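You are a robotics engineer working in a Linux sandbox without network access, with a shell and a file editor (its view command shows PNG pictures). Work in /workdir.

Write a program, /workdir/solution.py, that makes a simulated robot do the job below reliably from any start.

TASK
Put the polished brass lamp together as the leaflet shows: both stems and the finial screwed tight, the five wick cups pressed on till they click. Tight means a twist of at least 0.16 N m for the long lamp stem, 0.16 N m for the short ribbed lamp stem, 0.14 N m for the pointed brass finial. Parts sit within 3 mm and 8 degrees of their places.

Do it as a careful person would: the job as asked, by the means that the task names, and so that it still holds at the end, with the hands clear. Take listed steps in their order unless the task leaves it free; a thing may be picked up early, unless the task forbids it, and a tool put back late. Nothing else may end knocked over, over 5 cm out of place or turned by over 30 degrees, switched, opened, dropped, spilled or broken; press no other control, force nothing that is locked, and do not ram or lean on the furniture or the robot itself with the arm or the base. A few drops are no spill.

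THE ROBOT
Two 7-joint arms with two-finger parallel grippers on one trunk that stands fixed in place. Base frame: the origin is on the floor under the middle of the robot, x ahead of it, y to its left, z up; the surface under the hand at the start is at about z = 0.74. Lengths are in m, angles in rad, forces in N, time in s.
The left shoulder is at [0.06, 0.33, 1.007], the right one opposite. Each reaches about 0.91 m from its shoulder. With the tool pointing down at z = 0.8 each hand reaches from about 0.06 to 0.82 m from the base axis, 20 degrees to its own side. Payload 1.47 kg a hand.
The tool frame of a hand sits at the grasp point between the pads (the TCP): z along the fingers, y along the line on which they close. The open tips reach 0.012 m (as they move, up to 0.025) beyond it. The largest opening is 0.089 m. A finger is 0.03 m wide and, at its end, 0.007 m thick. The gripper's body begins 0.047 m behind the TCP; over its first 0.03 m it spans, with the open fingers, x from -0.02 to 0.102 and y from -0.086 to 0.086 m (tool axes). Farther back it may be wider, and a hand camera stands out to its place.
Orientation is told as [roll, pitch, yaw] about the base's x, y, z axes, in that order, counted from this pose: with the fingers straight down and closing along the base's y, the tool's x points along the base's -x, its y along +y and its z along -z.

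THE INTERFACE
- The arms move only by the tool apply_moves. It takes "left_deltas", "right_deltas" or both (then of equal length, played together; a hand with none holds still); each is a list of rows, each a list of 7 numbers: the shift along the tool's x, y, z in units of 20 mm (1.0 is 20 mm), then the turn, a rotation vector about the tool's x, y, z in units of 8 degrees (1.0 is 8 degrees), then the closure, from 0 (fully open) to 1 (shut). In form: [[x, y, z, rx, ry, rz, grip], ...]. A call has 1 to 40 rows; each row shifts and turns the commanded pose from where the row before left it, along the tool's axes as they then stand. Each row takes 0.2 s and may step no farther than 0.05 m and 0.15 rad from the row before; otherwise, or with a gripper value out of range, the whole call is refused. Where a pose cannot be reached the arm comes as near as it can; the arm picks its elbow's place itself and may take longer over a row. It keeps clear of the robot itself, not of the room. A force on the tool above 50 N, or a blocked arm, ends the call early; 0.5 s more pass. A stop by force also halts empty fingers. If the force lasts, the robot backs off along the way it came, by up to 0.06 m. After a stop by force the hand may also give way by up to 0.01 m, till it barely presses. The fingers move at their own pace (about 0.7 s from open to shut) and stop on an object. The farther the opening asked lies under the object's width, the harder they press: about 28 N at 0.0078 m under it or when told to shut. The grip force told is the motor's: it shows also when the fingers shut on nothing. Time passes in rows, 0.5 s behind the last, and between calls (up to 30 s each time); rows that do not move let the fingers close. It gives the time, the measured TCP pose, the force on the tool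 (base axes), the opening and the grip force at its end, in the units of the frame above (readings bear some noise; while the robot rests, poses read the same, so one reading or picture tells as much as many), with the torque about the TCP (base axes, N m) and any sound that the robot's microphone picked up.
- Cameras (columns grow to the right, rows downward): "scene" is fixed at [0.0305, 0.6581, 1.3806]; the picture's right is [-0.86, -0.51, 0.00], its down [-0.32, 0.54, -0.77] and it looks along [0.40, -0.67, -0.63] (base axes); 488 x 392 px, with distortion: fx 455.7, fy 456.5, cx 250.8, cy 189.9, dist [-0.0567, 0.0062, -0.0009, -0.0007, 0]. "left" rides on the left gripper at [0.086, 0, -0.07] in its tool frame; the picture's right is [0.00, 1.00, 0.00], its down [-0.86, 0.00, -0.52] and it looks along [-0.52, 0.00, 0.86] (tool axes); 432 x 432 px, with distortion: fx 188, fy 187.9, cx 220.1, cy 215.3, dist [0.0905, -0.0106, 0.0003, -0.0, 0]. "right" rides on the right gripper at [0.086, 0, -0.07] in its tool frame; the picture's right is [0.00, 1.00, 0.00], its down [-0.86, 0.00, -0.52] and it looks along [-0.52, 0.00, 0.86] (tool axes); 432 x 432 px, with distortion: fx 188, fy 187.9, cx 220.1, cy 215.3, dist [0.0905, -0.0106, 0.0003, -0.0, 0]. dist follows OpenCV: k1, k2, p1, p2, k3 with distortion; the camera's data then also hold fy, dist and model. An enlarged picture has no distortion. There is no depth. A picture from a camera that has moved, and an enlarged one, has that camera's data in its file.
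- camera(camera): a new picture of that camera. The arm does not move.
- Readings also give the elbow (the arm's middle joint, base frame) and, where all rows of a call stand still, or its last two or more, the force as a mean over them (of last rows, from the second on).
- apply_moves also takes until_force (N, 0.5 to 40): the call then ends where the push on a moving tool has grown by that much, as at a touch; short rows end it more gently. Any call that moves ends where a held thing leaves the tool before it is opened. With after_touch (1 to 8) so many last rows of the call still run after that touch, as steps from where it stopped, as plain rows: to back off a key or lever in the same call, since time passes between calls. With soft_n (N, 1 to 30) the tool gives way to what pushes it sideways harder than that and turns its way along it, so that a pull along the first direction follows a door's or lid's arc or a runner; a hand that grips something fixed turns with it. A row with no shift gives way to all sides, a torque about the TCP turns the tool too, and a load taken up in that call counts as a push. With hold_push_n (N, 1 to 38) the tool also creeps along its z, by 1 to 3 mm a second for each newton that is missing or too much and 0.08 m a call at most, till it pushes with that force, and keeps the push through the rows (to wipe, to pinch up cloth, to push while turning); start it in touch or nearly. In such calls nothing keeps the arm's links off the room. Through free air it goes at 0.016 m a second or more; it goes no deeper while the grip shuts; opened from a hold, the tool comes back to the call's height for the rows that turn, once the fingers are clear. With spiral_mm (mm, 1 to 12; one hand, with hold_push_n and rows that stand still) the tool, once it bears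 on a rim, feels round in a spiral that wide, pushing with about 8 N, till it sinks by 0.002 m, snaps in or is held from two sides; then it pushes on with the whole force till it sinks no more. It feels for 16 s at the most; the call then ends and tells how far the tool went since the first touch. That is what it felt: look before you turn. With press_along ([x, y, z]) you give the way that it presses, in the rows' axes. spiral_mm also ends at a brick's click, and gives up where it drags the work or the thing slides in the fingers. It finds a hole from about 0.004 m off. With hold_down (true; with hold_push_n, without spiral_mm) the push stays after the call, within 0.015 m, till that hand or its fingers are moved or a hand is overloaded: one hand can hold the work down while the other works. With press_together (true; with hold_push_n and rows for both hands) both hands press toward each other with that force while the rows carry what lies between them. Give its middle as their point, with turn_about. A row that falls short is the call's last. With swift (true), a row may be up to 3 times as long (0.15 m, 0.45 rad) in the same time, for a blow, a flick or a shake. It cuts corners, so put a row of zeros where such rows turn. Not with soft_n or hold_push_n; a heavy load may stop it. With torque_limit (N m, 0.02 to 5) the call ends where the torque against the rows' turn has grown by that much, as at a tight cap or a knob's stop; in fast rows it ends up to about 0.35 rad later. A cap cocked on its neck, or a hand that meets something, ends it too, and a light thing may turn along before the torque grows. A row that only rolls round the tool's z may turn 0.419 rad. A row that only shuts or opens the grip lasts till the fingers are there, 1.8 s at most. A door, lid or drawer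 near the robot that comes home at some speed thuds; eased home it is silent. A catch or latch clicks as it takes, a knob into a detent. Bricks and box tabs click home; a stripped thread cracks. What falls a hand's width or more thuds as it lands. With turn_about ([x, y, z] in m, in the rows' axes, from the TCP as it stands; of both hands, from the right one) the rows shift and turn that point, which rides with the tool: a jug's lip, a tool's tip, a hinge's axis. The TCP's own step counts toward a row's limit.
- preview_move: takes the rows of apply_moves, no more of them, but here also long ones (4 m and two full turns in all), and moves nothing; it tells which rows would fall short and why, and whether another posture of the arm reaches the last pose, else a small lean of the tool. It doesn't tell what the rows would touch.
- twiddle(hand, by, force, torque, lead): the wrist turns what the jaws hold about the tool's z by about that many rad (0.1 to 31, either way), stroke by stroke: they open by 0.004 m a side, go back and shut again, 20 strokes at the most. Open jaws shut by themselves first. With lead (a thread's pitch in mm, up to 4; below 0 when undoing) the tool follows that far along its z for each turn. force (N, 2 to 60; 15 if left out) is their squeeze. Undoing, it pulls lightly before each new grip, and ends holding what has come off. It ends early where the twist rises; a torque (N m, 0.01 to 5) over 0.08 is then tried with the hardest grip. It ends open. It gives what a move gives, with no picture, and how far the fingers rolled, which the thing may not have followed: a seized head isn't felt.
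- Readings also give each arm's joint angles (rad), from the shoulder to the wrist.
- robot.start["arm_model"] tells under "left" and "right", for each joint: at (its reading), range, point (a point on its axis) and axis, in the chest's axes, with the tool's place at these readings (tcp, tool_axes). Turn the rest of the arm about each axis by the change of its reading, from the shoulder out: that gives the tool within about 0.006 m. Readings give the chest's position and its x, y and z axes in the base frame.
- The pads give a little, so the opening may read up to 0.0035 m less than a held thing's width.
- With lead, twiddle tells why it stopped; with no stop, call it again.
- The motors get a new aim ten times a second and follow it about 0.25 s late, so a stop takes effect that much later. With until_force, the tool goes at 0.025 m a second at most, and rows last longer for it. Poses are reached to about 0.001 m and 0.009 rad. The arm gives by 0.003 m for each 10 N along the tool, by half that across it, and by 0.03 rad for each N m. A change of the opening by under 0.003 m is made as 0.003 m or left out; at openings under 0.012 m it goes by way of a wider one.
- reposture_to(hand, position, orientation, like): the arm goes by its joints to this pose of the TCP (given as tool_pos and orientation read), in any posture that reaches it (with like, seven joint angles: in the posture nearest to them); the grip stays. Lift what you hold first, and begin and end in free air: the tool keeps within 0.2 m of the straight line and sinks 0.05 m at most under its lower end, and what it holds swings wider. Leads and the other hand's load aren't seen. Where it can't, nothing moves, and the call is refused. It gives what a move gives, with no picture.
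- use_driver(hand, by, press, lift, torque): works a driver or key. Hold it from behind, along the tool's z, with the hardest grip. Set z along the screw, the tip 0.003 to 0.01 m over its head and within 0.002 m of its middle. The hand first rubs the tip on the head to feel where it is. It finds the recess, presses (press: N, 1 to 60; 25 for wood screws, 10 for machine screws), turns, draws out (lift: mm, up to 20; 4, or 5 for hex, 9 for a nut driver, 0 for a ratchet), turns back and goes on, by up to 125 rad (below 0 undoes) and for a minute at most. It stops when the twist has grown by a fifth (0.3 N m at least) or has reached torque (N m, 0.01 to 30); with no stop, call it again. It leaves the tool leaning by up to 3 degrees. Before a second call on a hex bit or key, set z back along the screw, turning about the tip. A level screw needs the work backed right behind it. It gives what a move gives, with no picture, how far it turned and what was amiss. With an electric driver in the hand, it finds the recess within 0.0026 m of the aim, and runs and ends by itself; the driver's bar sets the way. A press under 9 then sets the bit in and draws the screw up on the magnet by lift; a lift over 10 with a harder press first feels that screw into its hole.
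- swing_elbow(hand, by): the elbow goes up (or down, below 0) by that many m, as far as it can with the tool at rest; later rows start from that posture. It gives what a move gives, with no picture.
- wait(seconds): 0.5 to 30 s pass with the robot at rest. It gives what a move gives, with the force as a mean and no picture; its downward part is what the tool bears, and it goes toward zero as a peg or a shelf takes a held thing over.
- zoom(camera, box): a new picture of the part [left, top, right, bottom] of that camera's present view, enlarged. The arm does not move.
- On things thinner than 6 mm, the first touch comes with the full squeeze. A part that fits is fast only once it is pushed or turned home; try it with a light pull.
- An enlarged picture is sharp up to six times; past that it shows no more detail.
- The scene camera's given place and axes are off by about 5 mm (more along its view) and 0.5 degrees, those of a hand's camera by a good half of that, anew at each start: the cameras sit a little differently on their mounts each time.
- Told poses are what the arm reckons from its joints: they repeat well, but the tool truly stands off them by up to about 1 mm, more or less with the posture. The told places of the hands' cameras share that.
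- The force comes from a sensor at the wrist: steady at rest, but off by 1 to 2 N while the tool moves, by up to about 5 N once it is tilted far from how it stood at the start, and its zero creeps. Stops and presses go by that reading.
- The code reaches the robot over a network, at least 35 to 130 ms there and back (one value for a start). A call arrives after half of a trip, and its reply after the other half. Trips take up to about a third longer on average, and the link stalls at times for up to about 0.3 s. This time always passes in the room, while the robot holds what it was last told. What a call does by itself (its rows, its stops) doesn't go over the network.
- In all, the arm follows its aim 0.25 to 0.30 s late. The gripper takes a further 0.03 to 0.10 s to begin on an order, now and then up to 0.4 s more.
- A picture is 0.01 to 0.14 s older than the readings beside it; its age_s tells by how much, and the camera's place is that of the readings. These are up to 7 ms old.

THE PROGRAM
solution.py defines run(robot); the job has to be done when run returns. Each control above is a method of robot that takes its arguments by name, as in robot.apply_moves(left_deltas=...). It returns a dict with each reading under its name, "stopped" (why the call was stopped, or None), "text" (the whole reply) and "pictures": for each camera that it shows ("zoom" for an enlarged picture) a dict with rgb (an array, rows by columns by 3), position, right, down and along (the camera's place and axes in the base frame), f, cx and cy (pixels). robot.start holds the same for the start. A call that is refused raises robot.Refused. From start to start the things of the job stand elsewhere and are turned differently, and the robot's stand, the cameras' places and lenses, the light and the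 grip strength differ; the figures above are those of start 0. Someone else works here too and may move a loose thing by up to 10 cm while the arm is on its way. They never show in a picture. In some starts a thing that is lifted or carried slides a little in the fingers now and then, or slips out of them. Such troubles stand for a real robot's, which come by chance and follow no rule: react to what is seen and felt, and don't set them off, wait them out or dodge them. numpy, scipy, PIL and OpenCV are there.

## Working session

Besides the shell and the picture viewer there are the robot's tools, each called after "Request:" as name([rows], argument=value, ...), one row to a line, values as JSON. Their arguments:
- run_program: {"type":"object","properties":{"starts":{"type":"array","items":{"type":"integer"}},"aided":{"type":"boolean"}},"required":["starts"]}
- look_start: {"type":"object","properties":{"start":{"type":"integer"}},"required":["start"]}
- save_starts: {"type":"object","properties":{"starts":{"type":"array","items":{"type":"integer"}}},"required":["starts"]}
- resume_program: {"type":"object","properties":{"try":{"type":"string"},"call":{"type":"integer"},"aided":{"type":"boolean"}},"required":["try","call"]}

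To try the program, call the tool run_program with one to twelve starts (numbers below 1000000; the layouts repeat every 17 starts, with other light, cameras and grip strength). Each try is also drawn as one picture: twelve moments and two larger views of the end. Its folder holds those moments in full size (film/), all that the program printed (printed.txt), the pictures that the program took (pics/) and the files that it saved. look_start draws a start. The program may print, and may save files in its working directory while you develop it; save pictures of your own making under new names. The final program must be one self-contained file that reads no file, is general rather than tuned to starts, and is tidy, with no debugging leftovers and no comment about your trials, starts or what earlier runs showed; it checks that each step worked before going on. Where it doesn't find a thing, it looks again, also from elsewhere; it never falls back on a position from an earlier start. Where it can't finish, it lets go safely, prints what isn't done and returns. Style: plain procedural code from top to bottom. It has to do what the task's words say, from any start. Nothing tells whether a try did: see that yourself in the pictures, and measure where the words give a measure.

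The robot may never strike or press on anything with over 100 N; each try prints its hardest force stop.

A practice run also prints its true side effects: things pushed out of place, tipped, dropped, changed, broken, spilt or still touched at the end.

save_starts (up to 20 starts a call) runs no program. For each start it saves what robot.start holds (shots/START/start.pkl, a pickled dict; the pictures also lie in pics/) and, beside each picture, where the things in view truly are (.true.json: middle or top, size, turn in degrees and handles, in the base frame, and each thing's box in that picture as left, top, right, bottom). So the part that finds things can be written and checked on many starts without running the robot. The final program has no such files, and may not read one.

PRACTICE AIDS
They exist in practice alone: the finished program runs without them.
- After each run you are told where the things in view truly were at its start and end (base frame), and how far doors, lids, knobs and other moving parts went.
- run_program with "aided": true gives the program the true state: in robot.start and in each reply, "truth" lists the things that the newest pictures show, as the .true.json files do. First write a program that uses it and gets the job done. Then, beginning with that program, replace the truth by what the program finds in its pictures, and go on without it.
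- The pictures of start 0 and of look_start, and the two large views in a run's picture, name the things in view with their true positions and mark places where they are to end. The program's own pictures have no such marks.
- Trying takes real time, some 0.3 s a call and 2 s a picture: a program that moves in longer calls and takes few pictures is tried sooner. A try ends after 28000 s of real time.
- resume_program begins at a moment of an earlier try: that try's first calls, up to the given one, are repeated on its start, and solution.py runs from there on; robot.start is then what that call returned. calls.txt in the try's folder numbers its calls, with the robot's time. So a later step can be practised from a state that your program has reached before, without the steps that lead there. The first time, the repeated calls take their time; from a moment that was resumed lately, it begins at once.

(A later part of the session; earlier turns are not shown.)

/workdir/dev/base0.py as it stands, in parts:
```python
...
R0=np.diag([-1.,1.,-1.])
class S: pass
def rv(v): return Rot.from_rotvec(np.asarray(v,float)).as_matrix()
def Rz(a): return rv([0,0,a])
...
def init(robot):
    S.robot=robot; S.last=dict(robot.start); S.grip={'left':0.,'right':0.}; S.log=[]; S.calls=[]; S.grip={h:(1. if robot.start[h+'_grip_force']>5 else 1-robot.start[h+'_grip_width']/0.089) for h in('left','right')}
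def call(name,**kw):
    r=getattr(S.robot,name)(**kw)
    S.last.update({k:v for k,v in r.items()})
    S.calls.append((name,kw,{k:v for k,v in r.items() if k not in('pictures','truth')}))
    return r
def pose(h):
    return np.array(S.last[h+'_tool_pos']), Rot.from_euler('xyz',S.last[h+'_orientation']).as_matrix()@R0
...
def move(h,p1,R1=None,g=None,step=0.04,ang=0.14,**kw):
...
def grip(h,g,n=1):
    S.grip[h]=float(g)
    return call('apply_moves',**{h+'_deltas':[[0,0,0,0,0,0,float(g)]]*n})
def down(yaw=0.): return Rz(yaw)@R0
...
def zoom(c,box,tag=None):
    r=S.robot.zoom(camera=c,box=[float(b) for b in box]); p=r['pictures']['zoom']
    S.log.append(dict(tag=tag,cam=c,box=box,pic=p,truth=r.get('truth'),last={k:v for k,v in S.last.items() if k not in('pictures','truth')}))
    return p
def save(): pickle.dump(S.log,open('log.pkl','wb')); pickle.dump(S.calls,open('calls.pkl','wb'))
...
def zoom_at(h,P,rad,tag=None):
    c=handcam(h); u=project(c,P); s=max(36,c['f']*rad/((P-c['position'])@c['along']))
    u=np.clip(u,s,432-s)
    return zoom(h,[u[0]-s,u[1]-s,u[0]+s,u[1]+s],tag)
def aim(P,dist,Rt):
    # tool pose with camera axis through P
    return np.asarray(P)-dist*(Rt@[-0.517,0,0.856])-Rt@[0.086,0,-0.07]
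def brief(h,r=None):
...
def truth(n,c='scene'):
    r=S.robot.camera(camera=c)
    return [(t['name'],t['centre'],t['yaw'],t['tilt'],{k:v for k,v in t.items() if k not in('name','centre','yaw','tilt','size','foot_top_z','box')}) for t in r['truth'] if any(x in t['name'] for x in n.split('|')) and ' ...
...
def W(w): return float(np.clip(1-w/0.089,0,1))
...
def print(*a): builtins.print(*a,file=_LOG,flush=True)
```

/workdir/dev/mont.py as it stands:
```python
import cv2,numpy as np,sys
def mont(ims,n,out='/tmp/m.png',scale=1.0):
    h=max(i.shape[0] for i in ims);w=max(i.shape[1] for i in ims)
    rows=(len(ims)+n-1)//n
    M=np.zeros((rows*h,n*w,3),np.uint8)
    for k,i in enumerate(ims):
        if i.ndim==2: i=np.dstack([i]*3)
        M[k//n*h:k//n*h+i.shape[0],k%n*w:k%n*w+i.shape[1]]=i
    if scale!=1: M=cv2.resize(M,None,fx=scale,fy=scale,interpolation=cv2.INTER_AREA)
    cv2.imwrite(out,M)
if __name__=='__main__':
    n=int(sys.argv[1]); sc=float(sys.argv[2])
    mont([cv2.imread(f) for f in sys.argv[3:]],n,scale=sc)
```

```bash
cd /workdir/dev; cat > kin0.py <<'E'
import pickle,numpy as np
from base0 import R0,rv,Rot
st=pickle.load(open('../shots/0/start.pkl','rb'))
def fk(M,q):
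    R=np.eye(3);t=np.zeros(3);P=[];A=[]
    for p,a,d in zip(np.array(M['point']),np.array(M['axis']),q-np.array(M['at'])):
        a=a/np.linalg.norm(a)
        P.append(R@p+t);A.append(R@a); Q=rv(a*d); t=t+R@(p-Q@p); R=R@Q
    return R@M['tcp']+t+[0,0,1.0071],R@np.array(M['tool_axes']).T,np.array(P)+[0,0,1.0071],np.array(A)
def track(M,q,p1,R1,n=3):
    for i in range(n):
        p,R,P,A=fk(M,q); J=np.vstack([np.cross(A,p-P).T,A.T])
        e=np.r_[p1-p,Rot.from_matrix(R1@R.T).as_rotvec()]
        q=q+np.linalg.pinv(J)@e
    return q
if __name__=='__main__':
    C=pickle.load(open('../runs/007_start68/calls.pkl','rb'))
    h='left'; M=st['arm_model'][h]
    r=C[0][2]; p=np.array(r[h+'_tool_pos']); R=Rot.from_euler('xyz',r[h+'_orientation']).as_matrix()@R0; q=np.array(r[h+'_joint angles'])
    for n,kw,r in C[1:42]:
        if n!='apply_moves': continue
        for row in kw[h+'_deltas']:
            p=p+R@row[:3]*0.02; R=R@rv(np.array(row[3:6])*np.radians(8)); q=track(M,q,p,R)
        pm=np.array(r[h+'_tool_pos']); qm=np.array(r[h+'_joint angles'])
        print(len(kw[h+'_deltas']),np.round((pm-p)*1e3,1),np.round((fk(M,qm)[0]-pm)*1e3,1),np.round(qm-q,2),bool(r['stopped']))
        q=qm
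        if r['stopped']: p=pm;R=Rot.from_euler('xyz',r[h+'_orientation']).as_matrix()@R0
E
python3 kin0.py; grep -n "twiddle" ../runs/007_start68/calls.txt | head -2
cat > e5.py <<'E'
def roll(h,a,rate,lead=0,**kw):
    n=int(np.ceil(abs(a)/rate)); d=a/n
    return call('apply_moves',**{h+'_deltas':[[0,0,lead*d/(2*np.pi)/20,0,0,d/np.radians(8),S.grip[h]]]*n},**kw)
def short(h,r):
    L=S.last; return f"t={L['clock']} z={L[h+'_tool_pos'][2]} F={L[h+'_wrist_force']} Tz={L[h+'_ft_torque'][2]} w={L[h+'_grip_width']} q7={L[h+'_joint angles'][6]} {(r['stopped'] or '')[:100]} {[ (k,v) for k,v in r.items() if 'sound' in k or 'hear' in k]}"
def tr(n,h):
    t=truth(n,h); print('   truth',[(a[:12],b,c,d) for a,b,c,d,e in t]); return t
def run(robot):
    init(robot); h='left'; S.grip[h]=1.
    r=roll(h,0.55,0.3,1.5); print(short(h,r))
    for k in range(6):
        grip(h,W(0.019)); r=roll(h,-(2.9-S.last[h+'_joint angles'][6]),0.41); r=grip(h,1); print(short(h,r))
        r=roll(h,5.8,0.41,1.5,torque_limit=0.08); print('roll',short(h,r)); tr('long|foot',h)
        if r['stopped']: break
    grip(h,W(0.04)); roll(h,-(2.-S.last[h+'_joint angles'][6]),0.41); p,R=pose(h); move(h,[p[0],p[1],0.8385+0.063+0.025]); r=grip(h,1); print(short(h,r))
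    print('calls',len(S.calls))
    for k in range(12):
        r=roll(h,0.02,0.02); r=call('wait',seconds=0.5); print('step',short(h,r),S.last[h+'_orientation'][2])
        if k%3==2: tr('long|foot',h)
    for k in range(3):
        r=roll(h,0.15,0.05,hold_push_n=20); print('pstep',short(h,r),S.last[h+'_orientation'][2]); tr('long|foot',h)
    print(r['text'][-300:])
    for k in range(10):
        r=roll(h,-0.03,0.03); print('undo',short(h,r),S.last[h+'_orientation'][2])
    tr('long|foot',h)
    save()
E
cat base0.py e5.py > ../solution.py
```

```text
6 [-0.2 -0.5 -0.3] [-0.4  0.4 -0.4] [-0.01  0.01  0.02 -0.01  0.01  0.01 -0.  ] False
2 [-0.3  0.  -0.1] [-0.1  0.4 -0.2] [-0.01 -0.    0.01  0.   -0.    0.   -0.  ] False
1 [ 0.2  0.2 -0.3] [-0.3  0.2 -0.2] [ 0.    0.   -0.   -0.   -0.01  0.    0.01] False
1 [ 0.1  0.  -0.1] [0.2 0.1 0.4] [ 0.   -0.   -0.   -0.   -0.01  0.    0.01] False
4 [-0.9 -0.4 -0.3] [-0.1 -0.2  0.4] [ 0. -0.  0.  0. -0.  0.  0.] False
10 [-0.2  0.2  0.5] [ 0.  -0.3  0.2] [ 0.06 -0.   -0.06 -0.   -0.01  0.01  0.01] False
9 [0.5 0.3 0.1] [-0.4 -0.3  0. ] [-0.03  0.01  0.03 -0.    0.    0.01 -0.  ] False
3 [ 0.5  0.4 -0.7] [-0.6 -0.3  0.4] [-0.04 -0.02  0.04  0.   -0.01 -0.02 -0.  ] False
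1 [0.4 1.2 6.6] [-0.5 -0.9 -0.1] [ 0.02 -0.02 -0.02  0.01 -0.01 -0.    0.01] True
1 [-0.1 -0.5  0.1] [-0.4 -0.4 -0.2] [ 0. -0.  0.  0.  0. -0. -0.] False
2 [-0.6 -0.9 -0.2] [-0.5 -0.1 -0.5] [-0.01 -0.01  0.01  0.   -0.   -0.01  0.  ] False
5 [-0.9 -0.9  0.6] [-0.2 -0.2 -0.3] [-0.1   0.09  0.09 -0.01  0.08  0.06 -0.06] False
9 [ 0.2 -0.8  0.7] [-0.9 -0.5 -0.4] [-0.01 -0.    0.01  0.    0.   -0.   -0.  ] False
12 [-0.9 -1.  -0.3] [ 0.3 -0.1  0.5] [-0.02 -0.    0.02  0.    0.   -0.01 -0.  ] False
3 [-1.  -2.1  0.2] [ 0.1  0.6 -0.1] [-0.01 -0.    0.02  0.   -0.   -0.    0.01] False
4 [-0.1 -1.6  1. ] [ 0.1 -0.4  0.5] [-0.28 -0.03  0.28  0.01 -0.14 -0.01  0.1 ] False
1 [ 0.6 -1.1  0.2] [0.2 0.2 0.3] [-0.   -0.    0.   -0.   -0.01 -0.    0.  ] False
1 [ 0.5 -1.3  0.2] [0.  0.1 0.1] [-0. -0.  0. -0.  0. -0. -0.] False
5 [-0.2 -0.5  0.3] [ 0.1 -0.4  0.2] [-0.03 -0.    0.03 -0.    0.01  0.   -0.  ] False
9 [-0.2 -0.8  0.4] [-0.1  0.   0.3] [-0.02 -0.    0.03  0.   -0.   -0.    0.  ] False
1 [-0.5 -0.3  0.6] [ 0.1 -0.8  0.3] [-0.    0.    0.01 -0.   -0.01  0.    0.01] False
2 [ 0.2 -0.6  2.8] [-0.1  0.6 -0.1] [-0.01 -0.    0.01 -0.01 -0.01  0.01  0.01] True
1 [ 0.2 -0.1  0.3] [-0.3  0.7 -0.4] [-0. -0. -0.  0.  0. -0.  0.] False
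4 [-0.7  1.2 -0.4] [ 0.1 -0.5  0.4] [-0.02 -0.01  0.02  0.01 -0.   -0.01 -0.  ] False
4 [-0.3  1.1 -1.1] [-0.1  0.4 -0.1] [ 0.   -0.01 -0.    0.01 -0.   -0.01 -0.  ] False
5 [-0.4 -0.2 -0.5] [-0.6  0.1 -0.4] [ 0.01 -0.   -0.    0.01 -0.   -0.01 -0.  ] False
1 [-0.2  0.2 -0.9] [ 0.1  0.2 -0.1] [-0.    0.   -0.    0.    0.02 -0.   -0.02] False
1 [-0.4  0.3 -0.9] [0.3 0.3 0.2] [-0.    0.   -0.    0.    0.02 -0.01 -0.02] False
5 [-0.5  0.7 -1.4] [-0.6  0.3 -0.7] [ 0.   -0.   -0.    0.01  0.01 -0.01 -0.01] False
5 [-1.   0.1  0.6] [-0.3  0.  -0.3] [ 0.   -0.01 -0.    0.01  0.01 -0.01 -0.01] False
2 [-0.9  0.2 -0.2] [-0.1 -0.4 -0.3] [-0.01 -0.    0.01  0.01  0.   -0.01 -0.01] False
1 [-0.5 -0.1  2.2] [ 0.2  0.3 -0.1] [-0.   -0.01  0.    0.01  0.   -0.   -0.  ] False
1 [-1.5  0.3  0.1] [0.7 0.1 0.7] [-0.   -0.01  0.    0.01  0.   -0.01 -0.  ] False
3 [-0.5  0.8 -0.4] [-0.3  0.1 -0.6] [-0.02 -0.    0.01  0.01  0.   -0.   -0.01] False
4 [-0.4  0.3 -1.9] [-0.3 -0.4 -0.2] [-0.    0.    0.    0.01  0.01 -0.01 -0.01] False
3 [-0.3 -0.  -2. ] [-0.3  0.2  0.1] [ 0.    0.   -0.    0.01  0.01 -0.01 -0.01] False
1 [-0.4 -0.1 -2. ] [-0.2  0.3  0.1] [-0.    0.   -0.    0.01  0.01 -0.01 -0.01] False
3 [ 0.1  0.8 -0.5] [-0.3 -0.5 -0.1] [-0.   -0.   -0.    0.01  0.   -0.01 -0.01] False
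4 [-1.4  2.   0.3] [ 0.6 -0.6  1. ] [-0.   -0.01 -0.    0.01  0.01 -0.01 -0.01] False
1 [-0.4  1.   1.2] [-0.3  0.4 -0.3] [-0.   -0.01  0.    0.01  0.   -0.   -0.01] False
55:55 102.8 s twiddle
57:57 130.4 s twiddle
```

```bash
cd /workdir/dev; python3 - <<'E'
s=open('e5.py').read()
s=s.replace("    save()","""    h='right'; p0=pose(h)[0]; o=[]
    for k in range(16):
        call('apply_moves',right_deltas=[[-0.0125,0,0,0,0,0,0]]); o.append(np.round((pose(h)[0]-p0)*1e3,1).tolist())
    print(o); o=[]
    for k in range(16):
        call('apply_moves',right_deltas=[[0,(-1)**k*1.5,0,0,0,0,0]]); 
        if k%2: o.append(np.round((pose(h)[0]-p0)*1e3,1).tolist())
    print(o)
    save()""")
open('e5.py','w').write(s)
E
cat base0.py e5.py > ../solution.py; sed -n 50,55p ../runs/007_start68/calls.txt
```

```text
50 72.5 s apply_moves
51 72.6 s camera
52 73.8 s apply_moves
53 74.0 s camera
54 75.5 s apply_moves
55 102.8 s twiddle
```

Request:
resume_program(try="007_start68", call=54, aided=true)

```text
start 68: the program ran to its end; ended at 223 s after 112 calls; force stops 0; side effects: sa long is still touched; picture: runs/008_start68/film.png
truly, at the start (base frame, m): wide drip dish middle [0.513, 0.258, 0.762], turned -38.0 degrees; brass bead middle [0.327, 0.107, 0.762], turned 6.0 degrees; five-armed lamp ring middle [0.299, 0.243, 0.764], turned 110.0 degrees; brass bead middle [0.368, -0.093, 0.762], turned -164.0 degrees; five-lipped oil bowl middle [0.513, -0.204, 0.763], turned 94.0 degrees; long lamp stem middle [0.423, 0.115, 0.766], turned -80.0 degrees; short ribbed lamp stem middle [0.44, -0.091, 0.766], turned -21.0 degrees; small wick cup middle [0.235, -0.302, 0.765], turned -6.0 degrees; small wick cup middle [0.492, -0.12, 0.765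], turned 150.0 degrees; small wick cup middle [0.266, -0.193, 0.765], turned -99.0 degrees; small wick cup middle [0.477, -0.333, 0.755], turned -129.0 degrees; small wick cup middle [0.429, -0.185, 0.765], turned 26.0 degrees; pointed brass finial middle [0.326, -0.382, 0.754], turned 32.0 degrees; brass lamp foot middle [0.429, 0.01, 0.799], turned 90.0 degrees; red felt board middle [0.389, 0.01, 0.746], turned -90.0 degrees; brass lamp leaflet middle [0.722, -0.152, 0.873], turned -92.0 degrees
truly, at the end (base frame, m): wide drip dish middle [0.432, 0.006, 0.808], turned -41.0 degrees; brass bead middle [0.432, 0.007, 0.828], turned 4.0 degrees; five-armed lamp ring middle [0.299, 0.243, 0.764], turned 110.0 degrees; brass bead middle [0.368, -0.093, 0.762], turned -164.0 degrees; five-lipped oil bowl middle [0.513, -0.205, 0.763], turned 94.0 degrees; long lamp stem middle [0.431, 0.007, 0.904], turned -139.0 degrees; short ribbed lamp stem middle [0.441, -0.092, 0.766], turned -21.0 degrees; small wick cup middle [0.235, -0.302, 0.765], turned -6.0 degrees; small wick cup middle [0.492, -0.12, 0.765], turned 150.0 degrees; small wick cup middle [0.266, -0.193, 0.765], turned -99.0 degrees; small wick cup middle [0.477, -0.333, 0.755], turned -129.0 degrees; small wick cup middle [0.429, -0.185, 0.765], turned 26.0 degrees; pointed brass finial middle [0.326, -0.382, 0.754], turned 32.0 degrees; brass lamp foot middle [0.431, 0.007, 0.799], turned 88.0 degrees; red felt board middle [0.389, 0.01, 0.746], turned -90.0 degrees; brass lamp leaflet middle [0.722, -0.152, 0.873], turned -92.0 degrees
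```

```bash
cd /workdir; cut -c1-330 runs/008*/dev.txt
```

```text
t=76.5 z=0.9413 F=[-2.4, 2.1, 4.4] Tz=0.03 w=0.0099 q7=-2.958  []
t=83.7 z=0.9395 F=[-1.0, 0.3, 4.7] Tz=0.02 w=0.0099 q7=2.887  []
roll t=88.6 z=0.938 F=[0.8, 1.8, 5.8] Tz=0.01 w=0.0099 q7=-2.882  []
   truth [('long lamp st', [0.43, 0.01, 0.904], -28.0, 0), ('brass lamp f', [0.43, 0.01, 0.799], 89.0, 0)]
t=95.4 z=0.9393 F=[0.0, 0.2, 6.4] Tz=0.01 w=0.0099 q7=2.871  []
roll t=99.1 z=0.938 F=[-0.2, 1.6, 7.2] Tz=0.03 w=0.0099 q7=-2.896  []
   truth [('long lamp st', [0.43, 0.01, 0.904], -49.0, 0), ('brass lamp f', [0.43, 0.01, 0.799], 89.0, 0)]
t=106.0 z=0.9394 F=[-1.2, 2.2, 8.6] Tz=-0.01 w=0.0099 q7=2.873  []
roll t=111.3 z=0.938 F=[-0.2, 1.5, 8.6] Tz=0.03 w=0.0099 q7=-2.901  []
   truth [('long lamp st', [0.43, 0.009, 0.904], -61.0, 0), ('brass lamp f', [0.43, 0.009, 0.799], 89.0, 0)]
t=118.0 z=0.9394 F=[-3.0, 2.9, 11.5] Tz=-0.02 w=0.0099 q7=2.878  []
roll t=124.1 z=0.9379 F=[-2.4, 1.1, 11.8] Tz=0.03 w=0.0099 q7=-2.897  []
   truth [('long lamp st', [0.431, 0.008, 0.904], -83.0, 0), ('brass lamp f', [0.431, 0.008, 0.799], 89.0, 0)]
t=130.7 z=0.9391 F=[-1.6, 0.6, 12.1] Tz=0.01 w=0.0099 q7=2.876  []
roll t=135.6 z=0.9379 F=[-1.6, -0.1, 12.5] Tz=0.03 w=0.0099 q7=-2.892  []
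   truth [('long lamp st', [0.431, 0.008, 0.904], -109.0, 0), ('brass lamp f', [0.431, 0.008, 0.799], 89.0, 0)]
t=142.8 z=0.9391 F=[-1.5, 1.7, 13.8] Tz=-0.01 w=0.0099 q7=2.866  []
roll t=148.6 z=0.9376 F=[-1.4, 1.9, 16.0] Tz=0.03 w=0.0099 q7=-2.904  []
   truth [('long lamp st', [0.431, 0.008, 0.904], -115.0, 0), ('brass lamp f', [0.431, 0.008, 0.799], 89.0, 0)]
t=156.1 z=0.9274 F=[2.8, -1.7, 0.2] Tz=0.0 w=0.0277 q7=1.972  []
calls 29
step t=158.2 z=0.9274 F=[3.6, -2.1, 0.0] Tz=0.01 w=0.0277 q7=1.957  [] -1.92
step t=160.2 z=0.9275 F=[3.6, -1.8, 0.5] Tz=0.01 w=0.0277 q7=1.932  [] -1.944
step t=162.2 z=0.9274 F=[2.4, -1.0, 0.8] Tz=0.02 w=0.0277 q7=1.915  [] -1.962
   truth [('long lamp st', [0.431, 0.008, 0.904], -119.0, 0), ('brass lamp f', [0.431, 0.008, 0.799], 89.0, 0)]
step t=164.4 z=0.9274 F=[2.4, -1.1, 0.8] Tz=0.03 w=0.0277 q7=1.895  [] -1.981
step t=166.5 z=0.9274 F=[2.2, -1.0, 1.3] Tz=0.03 w=0.0277 q7=1.876  [] -2.0
step t=168.6 z=0.9274 F=[2.3, -0.9, 1.2] Tz=0.03 w=0.0277 q7=1.855  [] -2.019
   truth [('long lamp st', [0.43, 0.008, 0.904], -122.0, 0), ('brass lamp f', [0.43, 0.008, 0.799], 89.0, 0)]
step t=170.9 z=0.9274 F=[2.3, -1.1, 1.2] Tz=0.03 w=0.0277 q7=1.836  [] -2.041
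step t=172.9 z=0.9273 F=[2.2, -1.0, 1.3] Tz=0.03 w=0.0277 q7=1.812  [] -2.065
step t=175.0 z=0.9273 F=[2.3, -1.1, 1.2] Tz=0.03 w=0.0277 q7=1.796  [] -2.08
   truth [('long lamp st', [0.43, 0.008, 0.904], -126.0, 0), ('brass lamp f', [0.43, 0.008, 0.799], 89.0, 0)]
step t=177.2 z=0.9273 F=[2.0, -1.1, 1.2] Tz=0.04 w=0.0277 q7=1.777  [] -2.1
step t=179.2 z=0.9273 F=[2.3, -1.2, 1.2] Tz=0.04 w=0.0277 q7=1.752  [] -2.126
step t=181.3 z=0.9273 F=[2.1, -1.3, 1.2] Tz=0.03 w=0.0277 q7=1.737  [] -2.14
   truth [('long lamp st', [0.43, 0.008, 0.904], -129.0, 0), ('brass lamp f', [0.43, 0.008, 0.799], 89.0, 0)]
pstep t=182.7 z=0.9271 F=[-5.3, 5.2, 19.9] Tz=0.02 w=0.0277 q7=1.588  [] -2.292
   truth [('long lamp st', [0.43, 0.008, 0.904], -138.0, 0), ('brass lamp f', [0.43, 0.008, 0.799], 89.0, 0)]
pstep t=184.1 z=0.927 F=[-3.0, 4.2, 19.3] Tz=0.03 w=0.0277 q7=1.435  [] -2.447
   truth [('long lamp st', [0.43, 0.008, 0.904], -147.0, 0), ('brass lamp f', [0.43, 0.008, 0.799], 89.0, 0)]
pstep t=185.5 z=0.9271 F=[-2.7, 4.6, 19.0] Tz=0.03 w=0.0277 q7=1.293  [] -2.592
   truth [('long lamp st', [0.43, 0.008, 0.904], -155.0, 0), ('brass lamp f', [0.43, 0.008, 0.799], 89.0, 0)]
: 0.0
right_joint angles: [1.1, -1.018, -0.702, 2.142, -0.606, 1.838, -2.641]
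right_elbow: [-0.014, -0.5491, 1.1951]
left joints allow a turn about the tool's z of: [4.363, -1.745]
chest position: [-0.0004, 0.0002, 1.0069]
chest axes: [[1.0, 0.0, 0.0003], [0.0, 1.0, -0.0001], [-0.0003, 0.0001, 1.0]]
undo t=186.6 z=0.9271 F=[-2.8, 4.7, 19.4] Tz=-0.05 w=0.0277 q7=1.319  [] -2.566
undo t=187.4 z=0.9271 F=[-3.1, 3.5, 19.2] Tz=-0.05 w=0.0277 q7=1.347  [] -2.537
undo t=188.3 z=0.9271 F=[-3.1, 3.4, 19.0] Tz=-0.05 w=0.0277 q7=1.377  [] -2.506
undo t=189.2 z=0.9271 F=[-2.9, 4.5, 19.1] Tz=-0.04 w=0.0277 q7=1.405  [] -2.48
undo t=190.1 z=0.9271 F=[-3.0, 3.3, 19.0] Tz=-0.05 w=0.0277 q7=1.433  [] -2.452
undo t=191.0 z=0.9271 F=[-3.0, 3.2, 19.3] Tz=-0.05 w=0.0277 q7=1.466  [] -2.419
undo t=191.9 z=0.9271 F=[-3.2, 4.5, 19.4] Tz=-0.05 w=0.0277 q7=1.496  [] -2.389
undo t=192.7 z=0.9271 F=[-3.2, 2.8, 19.2] Tz=-0.05 w=0.0277 q7=1.524  [] -2.359
undo t=193.6 z=0.9271 F=[-3.2, 2.7, 19.2] Tz=-0.05 w=0.0277 q7=1.553  [] -2.33
undo t=194.4 z=0.9271 F=[-3.4, 2.6, 19.1] Tz=-0.05 w=0.0277 q7=1.587  [] -2.297
   truth [('long lamp st', [0.431, 0.007, 0.904], -139.0, 0), ('brass lamp f', [0.431, 0.007, 0.799], 89.0, 0)]
[[0.0, 0.0, 0.0], [0.0, 0.0, 0.0], [0.7, -0.2, 0.2], [0.6, -0.2, 0.2], [0.6, -0.2, 0.2], [0.6, -0.2, 0.2], [1.5, 0.5, 0.2], [1.5, 0.4, 0.2], [1.5, 0.4, 0.2], [2.1, 0.1, 0.1], [2.1, 0.1, 0.2], [2.1, 0.1, 0.2], [2.1, 0.1, 0.2], [2.7, 0.0, -0.6], [2.7, 0.0, -0.5], [2.7, 0.0, -0.5]]
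[[2.5, 0.4, 0.0], [2.9, 0.1, 0.2], [2.7, 0.1, -0.1], [2.7, 0.8, -0.5], [2.7, 0.0, -0.1], [3.0, 0.3, -0.7], [3.1, 0.0, -0.6], [3.5, 0.1, -0.8]]
```

```bash
cd /workdir/dev; python3 - <<'E'
s=open('e5.py').read()
i=s.index("def run(robot)")
s=s[:i].replace('return f"t=','return f"rt={time.time()-T0:.0f} t=')+'''import time
T0=time.time()
def run(robot):
    init(robot); h='left'; S.grip[h]=1.
    r=roll(h,0.55,0.3,1.5); print(short(h,r))
    for k in range(6):
        grip(h,W(0.019))
        if k==0: call('apply_moves',left_deltas=[[0,0,-0.3,0,0,0,S.grip[h]]])
        r=roll(h,-(2.9-S.last[h+'_joint angles'][6]),0.41); print('back',short(h,r)); r=grip(h,1); print(short(h,r))
        r=roll(h,5.8,0.41,1.5,torque_limit=0.08); print('roll',short(h,r)); tr('long|foot',h)
        if r['stopped']: break
    grip(h,W(0.04)); roll(h,-(2.-S.last[h+'_joint angles'][6]),0.41); p,R=pose(h); move(h,[p[0],p[1],0.8385+0.063+0.025]); r=grip(h,1); print(short(h,r))
    print('calls',len(S.calls))
    for k in range(9):
        r=roll(h,0.025,0.025); print('step',short(h,r),S.last[h+'_orientation'][2])
        if k%3==2: tr('long|foot',h)
    for k in range(2):
        r=roll(h,0.15,0.05,hold_push_n=20); print('pstep',short(h,r),S.last[h+'_orientation'][2]); tr('long|foot',h)
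    for k in range(8):
        r=roll(h,-0.04,0.04); print('undo',short(h,r),S.last[h+'_orientation'][2])
    tr('long|foot',h)
    grip(h,W(0.04)); move(h,pose(h)[0]+[0,0,0.1]); print(time.time()-T0); call('wait',seconds=5); print(time.time()-T0)
    save()
'''
open('e5.py','w').write(s)
E
cat base0.py e5.py > ../solution.py
```

```text
(no output)
```

Request:
resume_program(try="007_start68", call=54, aided=true)

```text
start 68: the program ran to its end; ended at 160 s after 59 calls; force stops 0; side effects: none; picture: runs/009_start68/film.png
truly, at the start (base frame, m): wide drip dish middle [0.513, 0.258, 0.762], turned -38.0 degrees; brass bead middle [0.327, 0.107, 0.762], turned 6.0 degrees; five-armed lamp ring middle [0.299, 0.243, 0.764], turned 110.0 degrees; brass bead middle [0.368, -0.093, 0.762], turned -164.0 degrees; five-lipped oil bowl middle [0.513, -0.204, 0.763], turned 94.0 degrees; long lamp stem middle [0.423, 0.115, 0.766], turned -80.0 degrees; short ribbed lamp stem middle [0.44, -0.091, 0.766], turned -21.0 degrees; small wick cup middle [0.235, -0.302, 0.765], turned -6.0 degrees; small wick cup middle [0.492, -0.12, 0.765], turned 150.0 degrees; small wick cup middle [0.266, -0.193, 0.765], turned -99.0 degrees; small wick cup middle [0.477, -0.333, 0.755], turned -129.0 degrees; small wick cup middle [0.429, -0.185, 0.765], turned 26.0 degrees; pointed brass finial middle [0.326, -0.382, 0.754], turned 32.0 degrees; brass lamp foot middle [0.429, 0.01, 0.799], turned 90.0 degrees; red felt board middle [0.389, 0.01, 0.746], turned -90.0 degrees; brass lamp leaflet middle [0.722, -0.152, 0.873], turned -92.0 degrees
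truly, at the end (base frame, m): wide drip dish middle [0.431, 0.008, 0.808], turned -40.0 degrees; brass bead middle [0.431, 0.009, 0.828], turned 4.0 degrees; five-armed lamp ring middle [0.299, 0.243, 0.764], turned 110.0 degrees; brass bead middle [0.368, -0.093, 0.762], turned -164.0 degrees; five-lipped oil bowl middle [0.513, -0.204, 0.763], turned 94.0 degrees; long lamp stem middle [0.431, 0.009, 0.9], turned 93.0 degrees; short ribbed lamp stem middle [0.44, -0.091, 0.766], turned -21.0 degrees; small wick cup middle [0.235, -0.302, 0.765], turned -6.0 degrees; small wick cup middle [0.492, -0.12, 0.765], turned 150.0 degrees; small wick cup middle [0.266, -0.193, 0.765], turned -99.0 degrees; small wick cup middle [0.477, -0.333, 0.755], turned -129.0 degrees; small wick cup middle [0.429, -0.185, 0.765], turned 26.0 degrees; pointed brass finial middle [0.326, -0.382, 0.754], turned 32.0 degrees; brass lamp foot middle [0.431, 0.009, 0.799], turned 89.0 degrees; red felt board middle [0.389, 0.01, 0.746], turned -90.0 degrees; brass lamp leaflet middle [0.722, -0.152, 0.873], turned -92.0 degrees
```

```bash
cd /workdir; cut -c1-250 runs/009*/dev.txt
```

```text
rt=8 t=76.5 z=0.9413 F=[-2.4, 2.1, 4.4] Tz=0.03 w=0.0099 q7=-2.958  []
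back rt=16 t=83.3 z=0.9431 F=[-0.1, 0.0, 0.0] Tz=0.0 w=0.0195 q7=2.883  []
rt=18 t=84.4 z=0.9431 F=[-0.3, -0.3, 0.0] Tz=0.01 w=0.0099 q7=2.883  []
roll rt=31 t=88.9 z=0.9419 F=[2.4, 1.1, 0.0] Tz=0.0 w=0.0099 q7=-2.892  []
   truth [('long lamp st', [0.43, 0.01, 0.904], 76.0, 0), ('brass lamp f', [0.43, 0.01, 0.799], 89.0, 0)]
back rt=37 t=93.8 z=0.9417 F=[0.2, 0.4, 0.2] Tz=0.0 w=0.0191 q7=2.885  []
rt=39 t=94.9 z=0.9417 F=[0.8, 0.5, 0.0] Tz=0.02 w=0.0099 q7=2.883  []
roll rt=50 t=98.6 z=0.9402 F=[2.2, 1.2, -0.1] Tz=0.03 w=0.0099 q7=-2.901  []
   truth [('long lamp st', [0.43, 0.01, 0.903], 105.0, 0), ('brass lamp f', [0.43, 0.01, 0.799], 89.0, 0)]
back rt=56 t=103.5 z=0.9399 F=[-0.3, 0.1, -0.2] Tz=0.0 w=0.0195 q7=2.883  []
rt=58 t=104.6 z=0.9402 F=[2.2, -1.3, -0.1] Tz=0.0 w=0.0099 q7=2.88  []
roll rt=77 t=110.7 z=0.9388 F=[2.4, 0.4, -0.1] Tz=0.03 w=0.0099 q7=-2.897  []
   truth [('long lamp st', [0.43, 0.01, 0.901], 134.0, 0), ('brass lamp f', [0.43, 0.01, 0.799], 89.0, 0)]
back rt=87 t=115.6 z=0.9385 F=[-0.1, -0.1, 0.3] Tz=0.0 w=0.0191 q7=2.883  []
rt=91 t=116.7 z=0.9385 F=[1.3, 0.8, -0.1] Tz=0.02 w=0.0099 q7=2.882  []
roll rt=105 t=120.4 z=0.9372 F=[2.6, 1.7, -0.1] Tz=0.03 w=0.0099 q7=-2.896  []
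   truth [('long lamp st', [0.43, 0.01, 0.9], 162.0, 0), ('brass lamp f', [0.43, 0.01, 0.799], 89.0, 0)]
back rt=112 t=125.3 z=0.9369 F=[0.1, 0.1, 0.0] Tz=0.0 w=0.0195 q7=2.882  []
rt=114 t=126.4 z=0.9369 F=[1.0, 0.7, 0.0] Tz=0.02 w=0.0099 q7=2.88  []
roll rt=119 t=128.0 z=0.9366 F=[0.2, 0.7, 0.1] Tz=-0.02 w=0.0099 q7=1.686 stopped in row 5 (left hand): the torque grew by the amount asked; the commanded pose is now the mea []
   truth [('long lamp st', [0.43, 0.01, 0.9], 97.0, 0), ('brass lamp f', [0.43, 0.01, 0.799], 89.0, 0)]
rt=127 t=132.3 z=0.9269 F=[0.8, -0.3, 0.3] Tz=0.0 w=0.0281 q7=2.004  []
calls 26
step rt=130 t=133.2 z=0.9269 F=[0.3, 0.2, 0.2] Tz=0.16 w=0.0281 q7=1.983  [] -1.897
step rt=132 t=134.0 z=0.9269 F=[-0.3, 0.0, 0.3] Tz=0.18 w=0.0281 q7=1.96  [] -1.922
step rt=135 t=134.9 z=0.9269 F=[-0.1, 0.0, 0.2] Tz=0.19 w=0.0281 q7=1.937  [] -1.945
   truth [('long lamp st', [0.43, 0.01, 0.9], 93.0, 0), ('brass lamp f', [0.43, 0.01, 0.799], 89.0, 0)]
step rt=139 t=136.0 z=0.9269 F=[-0.2, -0.2, 0.1] Tz=0.2 w=0.0281 q7=1.915  [] -1.967
step rt=142 t=136.9 z=0.9269 F=[-0.2, 0.2, 0.0] Tz=0.21 w=0.0281 q7=1.887  [] -1.995
step rt=144 t=137.7 z=0.9269 F=[-0.2, 0.0, -0.1] Tz=0.24 w=0.0281 q7=1.864  [] -2.016
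   truth [('long lamp st', [0.43, 0.01, 0.9], 89.0, 0), ('brass lamp f', [0.43, 0.01, 0.799], 89.0, 0)]
step rt=148 t=138.8 z=0.9269 F=[-0.2, -0.1, 0.0] Tz=0.25 w=0.0281 q7=1.84  [] -2.04
step rt=151 t=139.7 z=0.9269 F=[-0.2, -0.2, 0.0] Tz=0.25 w=0.0281 q7=1.812  [] -2.068
step rt=153 t=140.6 z=0.9269 F=[-0.4, -0.1, 0.2] Tz=0.27 w=0.0281 q7=1.789  [] -2.091
   truth [('long lamp st', [0.43, 0.01, 0.9], 85.0, 0), ('brass lamp f', [0.43, 0.01, 0.799], 89.0, 0)]
pstep rt=158 t=142.0 z=0.9257 F=[-8.0, 4.7, 18.4] Tz=0.18 w=0.0277 q7=1.642  [] -2.243
   truth [('long lamp st', [0.43, 0.01, 0.899], 84.0, 0), ('brass lamp f', [0.43, 0.01, 0.799], 89.0, 0)]
pstep rt=163 t=143.5 z=0.9252 F=[-7.5, 5.0, 19.7] Tz=0.33 w=0.0271 q7=1.494  [] -2.391
   truth [('long lamp st', [0.43, 0.01, 0.899], 78.0, 0), ('brass lamp f', [0.43, 0.01, 0.799], 89.0, 0)]
undo rt=167 t=144.5 z=0.925 F=[-7.1, 5.1, 18.3] Tz=-0.25 w=0.0271 q7=1.511  [] -2.375
undo rt=169 t=145.4 z=0.9248 F=[-5.2, 3.9, 17.7] Tz=-0.29 w=0.0271 q7=1.553  [] -2.333
undo rt=172 t=146.4 z=0.9247 F=[-5.6, 4.1, 17.8] Tz=-0.3 w=0.0277 q7=1.593  [] -2.29
undo rt=175 t=147.3 z=0.9247 F=[-5.6, 4.0, 17.6] Tz=-0.3 w=0.0277 q7=1.63  [] -2.253
undo rt=180 t=148.1 z=0.9247 F=[-5.5, 4.1, 17.6] Tz=-0.28 w=0.0277 q7=1.674  [] -2.211
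undo rt=185 t=149.0 z=0.9246 F=[-5.4, 3.9, 17.7] Tz=-0.24 w=0.0277 q7=1.716  [] -2.168
undo rt=189 t=149.9 z=0.9246 F=[-5.2, 4.3, 17.8] Tz=-0.22 w=0.0277 q7=1.751  [] -2.133
undo rt=193 t=150.7 z=0.9246 F=[-5.1, 4.4, 17.8] Tz=-0.2 w=0.0277 q7=1.798  [] -2.087
   truth [('long lamp st', [0.431, 0.009, 0.9], 93.0, 0), ('brass lamp f', [0.431, 0.009, 0.799], 89.0, 0)]
201.61749935150146
206.3417308330536
```

```bash
cd /workdir/dev; cat > e6.py <<'E'
def run(robot):
    init(robot)
    T=robot.start['truth']
    def get(n,k=0): return np.array([t for t in T if n in t['name']][k]['centre'])
    def show(h,o,name,P,zt,w,rad,s):
        R=down(0)
        move(h,[P[0],P[1],0.95],R,W(w)); move(h,[P[0],P[1],zt+0.02],R); move(h,[P[0],P[1],zt],R); r=grip(h,1); print(name,brief(h,r))
        move(h,[P[0],P[1],0.95],step=0.03); Q=np.array([0.52,0.06*s,1.02]); move(h,Q,down(0.6*s),step=0.03)
        C=Q+[0,0,0.764-zt]
        Rt=Rz(0.6*s)@rv([0,-(np.pi/2-0.543),0])@R0
        r=move(o,aim(C,0.27,Rt),Rt); print(brief(o,r)); zoom_at(o,C,rad,name+'_side'); zoom_at(h,C,rad*1.1,name+'_own')
        Rt=Rz(0.6*s)@rv([0,-(np.pi/2-0.543)-0.35,0])@R0
        r=move(o,aim(C,0.27,Rt),Rt); print(brief(o,r)); zoom_at(o,C,rad,name+'_below')
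        move(o,[0.35,-0.35*s,1.1],down())
        move(h,[P[0],P[1],0.95],R,step=0.03); move(h,[P[0],P[1],zt+0.001],step=0.03); grip(h,W(w)); move(h,[P[0],P[1],0.98])
    move('right',[0.35,-0.35,1.1],down())
    show('left','right','dish',get('drip'),0.783,0.04,0.07,1)
    show('left','right','ring',get('armed'),0.790,0.04,0.07,1)
    show('left','right','bead',get('bead'),0.780,0.046,0.025,1)
    F=get('foot'); Rt=Rz(-0.5)@rv([0,-0.8,0])@R0
    r=move('left',aim(F,0.30,Rt)+[0,0,0.03],Rt); zoom_at('left',F,0.075,'foot_side')
    move('left',[0.35,0.35,1.1],down())
    show('right','left','cup',np.array([0.429,-0.185,0.765]),0.790,0.05,0.025,-1)
    show('right','left','bowl',get('bowl'),0.786,0.036,0.045,-1)
    L=get('leaflet'); Rt=rv([0,-0.5,0])@R0
    move('right',aim(L,0.42,Rt),Rt); zoom('right',[0,0,432,432],'leaf'); zoom_at('right',L+[-0.05,-0.15,-0.085],0.06,'leaf_above'); zoom_at('right',L+[-0.05,-0.05,-0.085],0.06,'leaf_done')
    Rt=Rz(-0.7)@rv([0,-0.5,0])@R0
    move('left',aim(L+[0,0.1,0],0.45,Rt),Rt); zoom('left',[66,0,366,300],'leaf2')
    save()
E
cat base0.py e6.py > ../solution.py
```

```text
(no output)
```

Request:
run_program(starts=[68], aided=true)

```text
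start 68: the program ran to its end; ended at 141 s after 90 calls; force stops 0; side effects: none; picture: runs/010_start68/film.png
truly, at the start (base frame, m): wide drip dish middle [0.513, 0.258, 0.762], turned -38.0 degrees; brass bead middle [0.327, 0.107, 0.762], turned 6.0 degrees; five-armed lamp ring middle [0.299, 0.243, 0.764], turned 110.0 degrees; brass bead middle [0.368, -0.093, 0.762], turned -164.0 degrees; five-lipped oil bowl middle [0.513, -0.204, 0.763], turned 94.0 degrees; long lamp stem middle [0.423, 0.115, 0.766], turned -80.0 degrees; short ribbed lamp stem middle [0.44, -0.091, 0.766], turned -21.0 degrees; small wick cup middle [0.235, -0.302, 0.765], turned -6.0 degrees; small wick cup middle [0.492, -0.12, 0.765], turned 150.0 degrees; small wick cup middle [0.266, -0.193, 0.765], turned -99.0 degrees; small wick cup middle [0.477, -0.333, 0.755], turned -129.0 degrees; small wick cup middle [0.429, -0.185, 0.765], turned 26.0 degrees; pointed brass finial middle [0.326, -0.382, 0.754], turned 32.0 degrees; brass lamp foot middle [0.429, 0.01, 0.799], turned 90.0 degrees; red felt board middle [0.389, 0.01, 0.746], turned -90.0 degrees; brass lamp leaflet middle [0.722, -0.152, 0.873], turned -92.0 degrees
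truly, at the end (base frame, m): wide drip dish middle [0.513, 0.257, 0.762], turned -38.0 degrees; brass bead middle [0.327, 0.107, 0.762], turned 7.0 degrees; five-armed lamp ring middle [0.298, 0.241, 0.764], turned 109.0 degrees; brass bead middle [0.368, -0.093, 0.762], turned -164.0 degrees; five-lipped oil bowl middle [0.513, -0.205, 0.763], turned 94.0 degrees; long lamp stem middle [0.423, 0.115, 0.766], turned -80.0 degrees; short ribbed lamp stem middle [0.44, -0.091, 0.766], turned -21.0 degrees; small wick cup middle [0.235, -0.302, 0.765], turned -6.0 degrees; small wick cup middle [0.492, -0.12, 0.765], turned 150.0 degrees; small wick cup middle [0.266, -0.193, 0.765], turned -99.0 degrees; small wick cup middle [0.477, -0.333, 0.755], turned -129.0 degrees; small wick cup middle [0.43, -0.185, 0.765], turned 26.0 degrees; pointed brass finial middle [0.326, -0.382, 0.754], turned 32.0 degrees; brass lamp foot middle [0.429, 0.01, 0.799], turned 90.0 degrees; brass lamp leaflet middle [0.722, -0.152, 0.873], turned -92.0 degrees; red felt board middle [0.389, 0.01, 0.746], turned -90.0 degrees
```

```bash
cd /workdir/dev; cut -c1-200 ../runs/010*/dev.txt | grep -v "{}$"; python3 -c "
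import pickle,cv2
from mont import mont
L=pickle.load(open('../runs/010_start68/log.pkl','rb'))
ims=[]
for e in L:
    im=e['pic']['rgb'][::-1,::-1,::-1].copy(); cv2.putText(im,e['tag'],(5,15),0,0.5,(0,255,0)); ims.append(im)
mont(ims,4,scale=0.85)"
```

```text
(no output)
```

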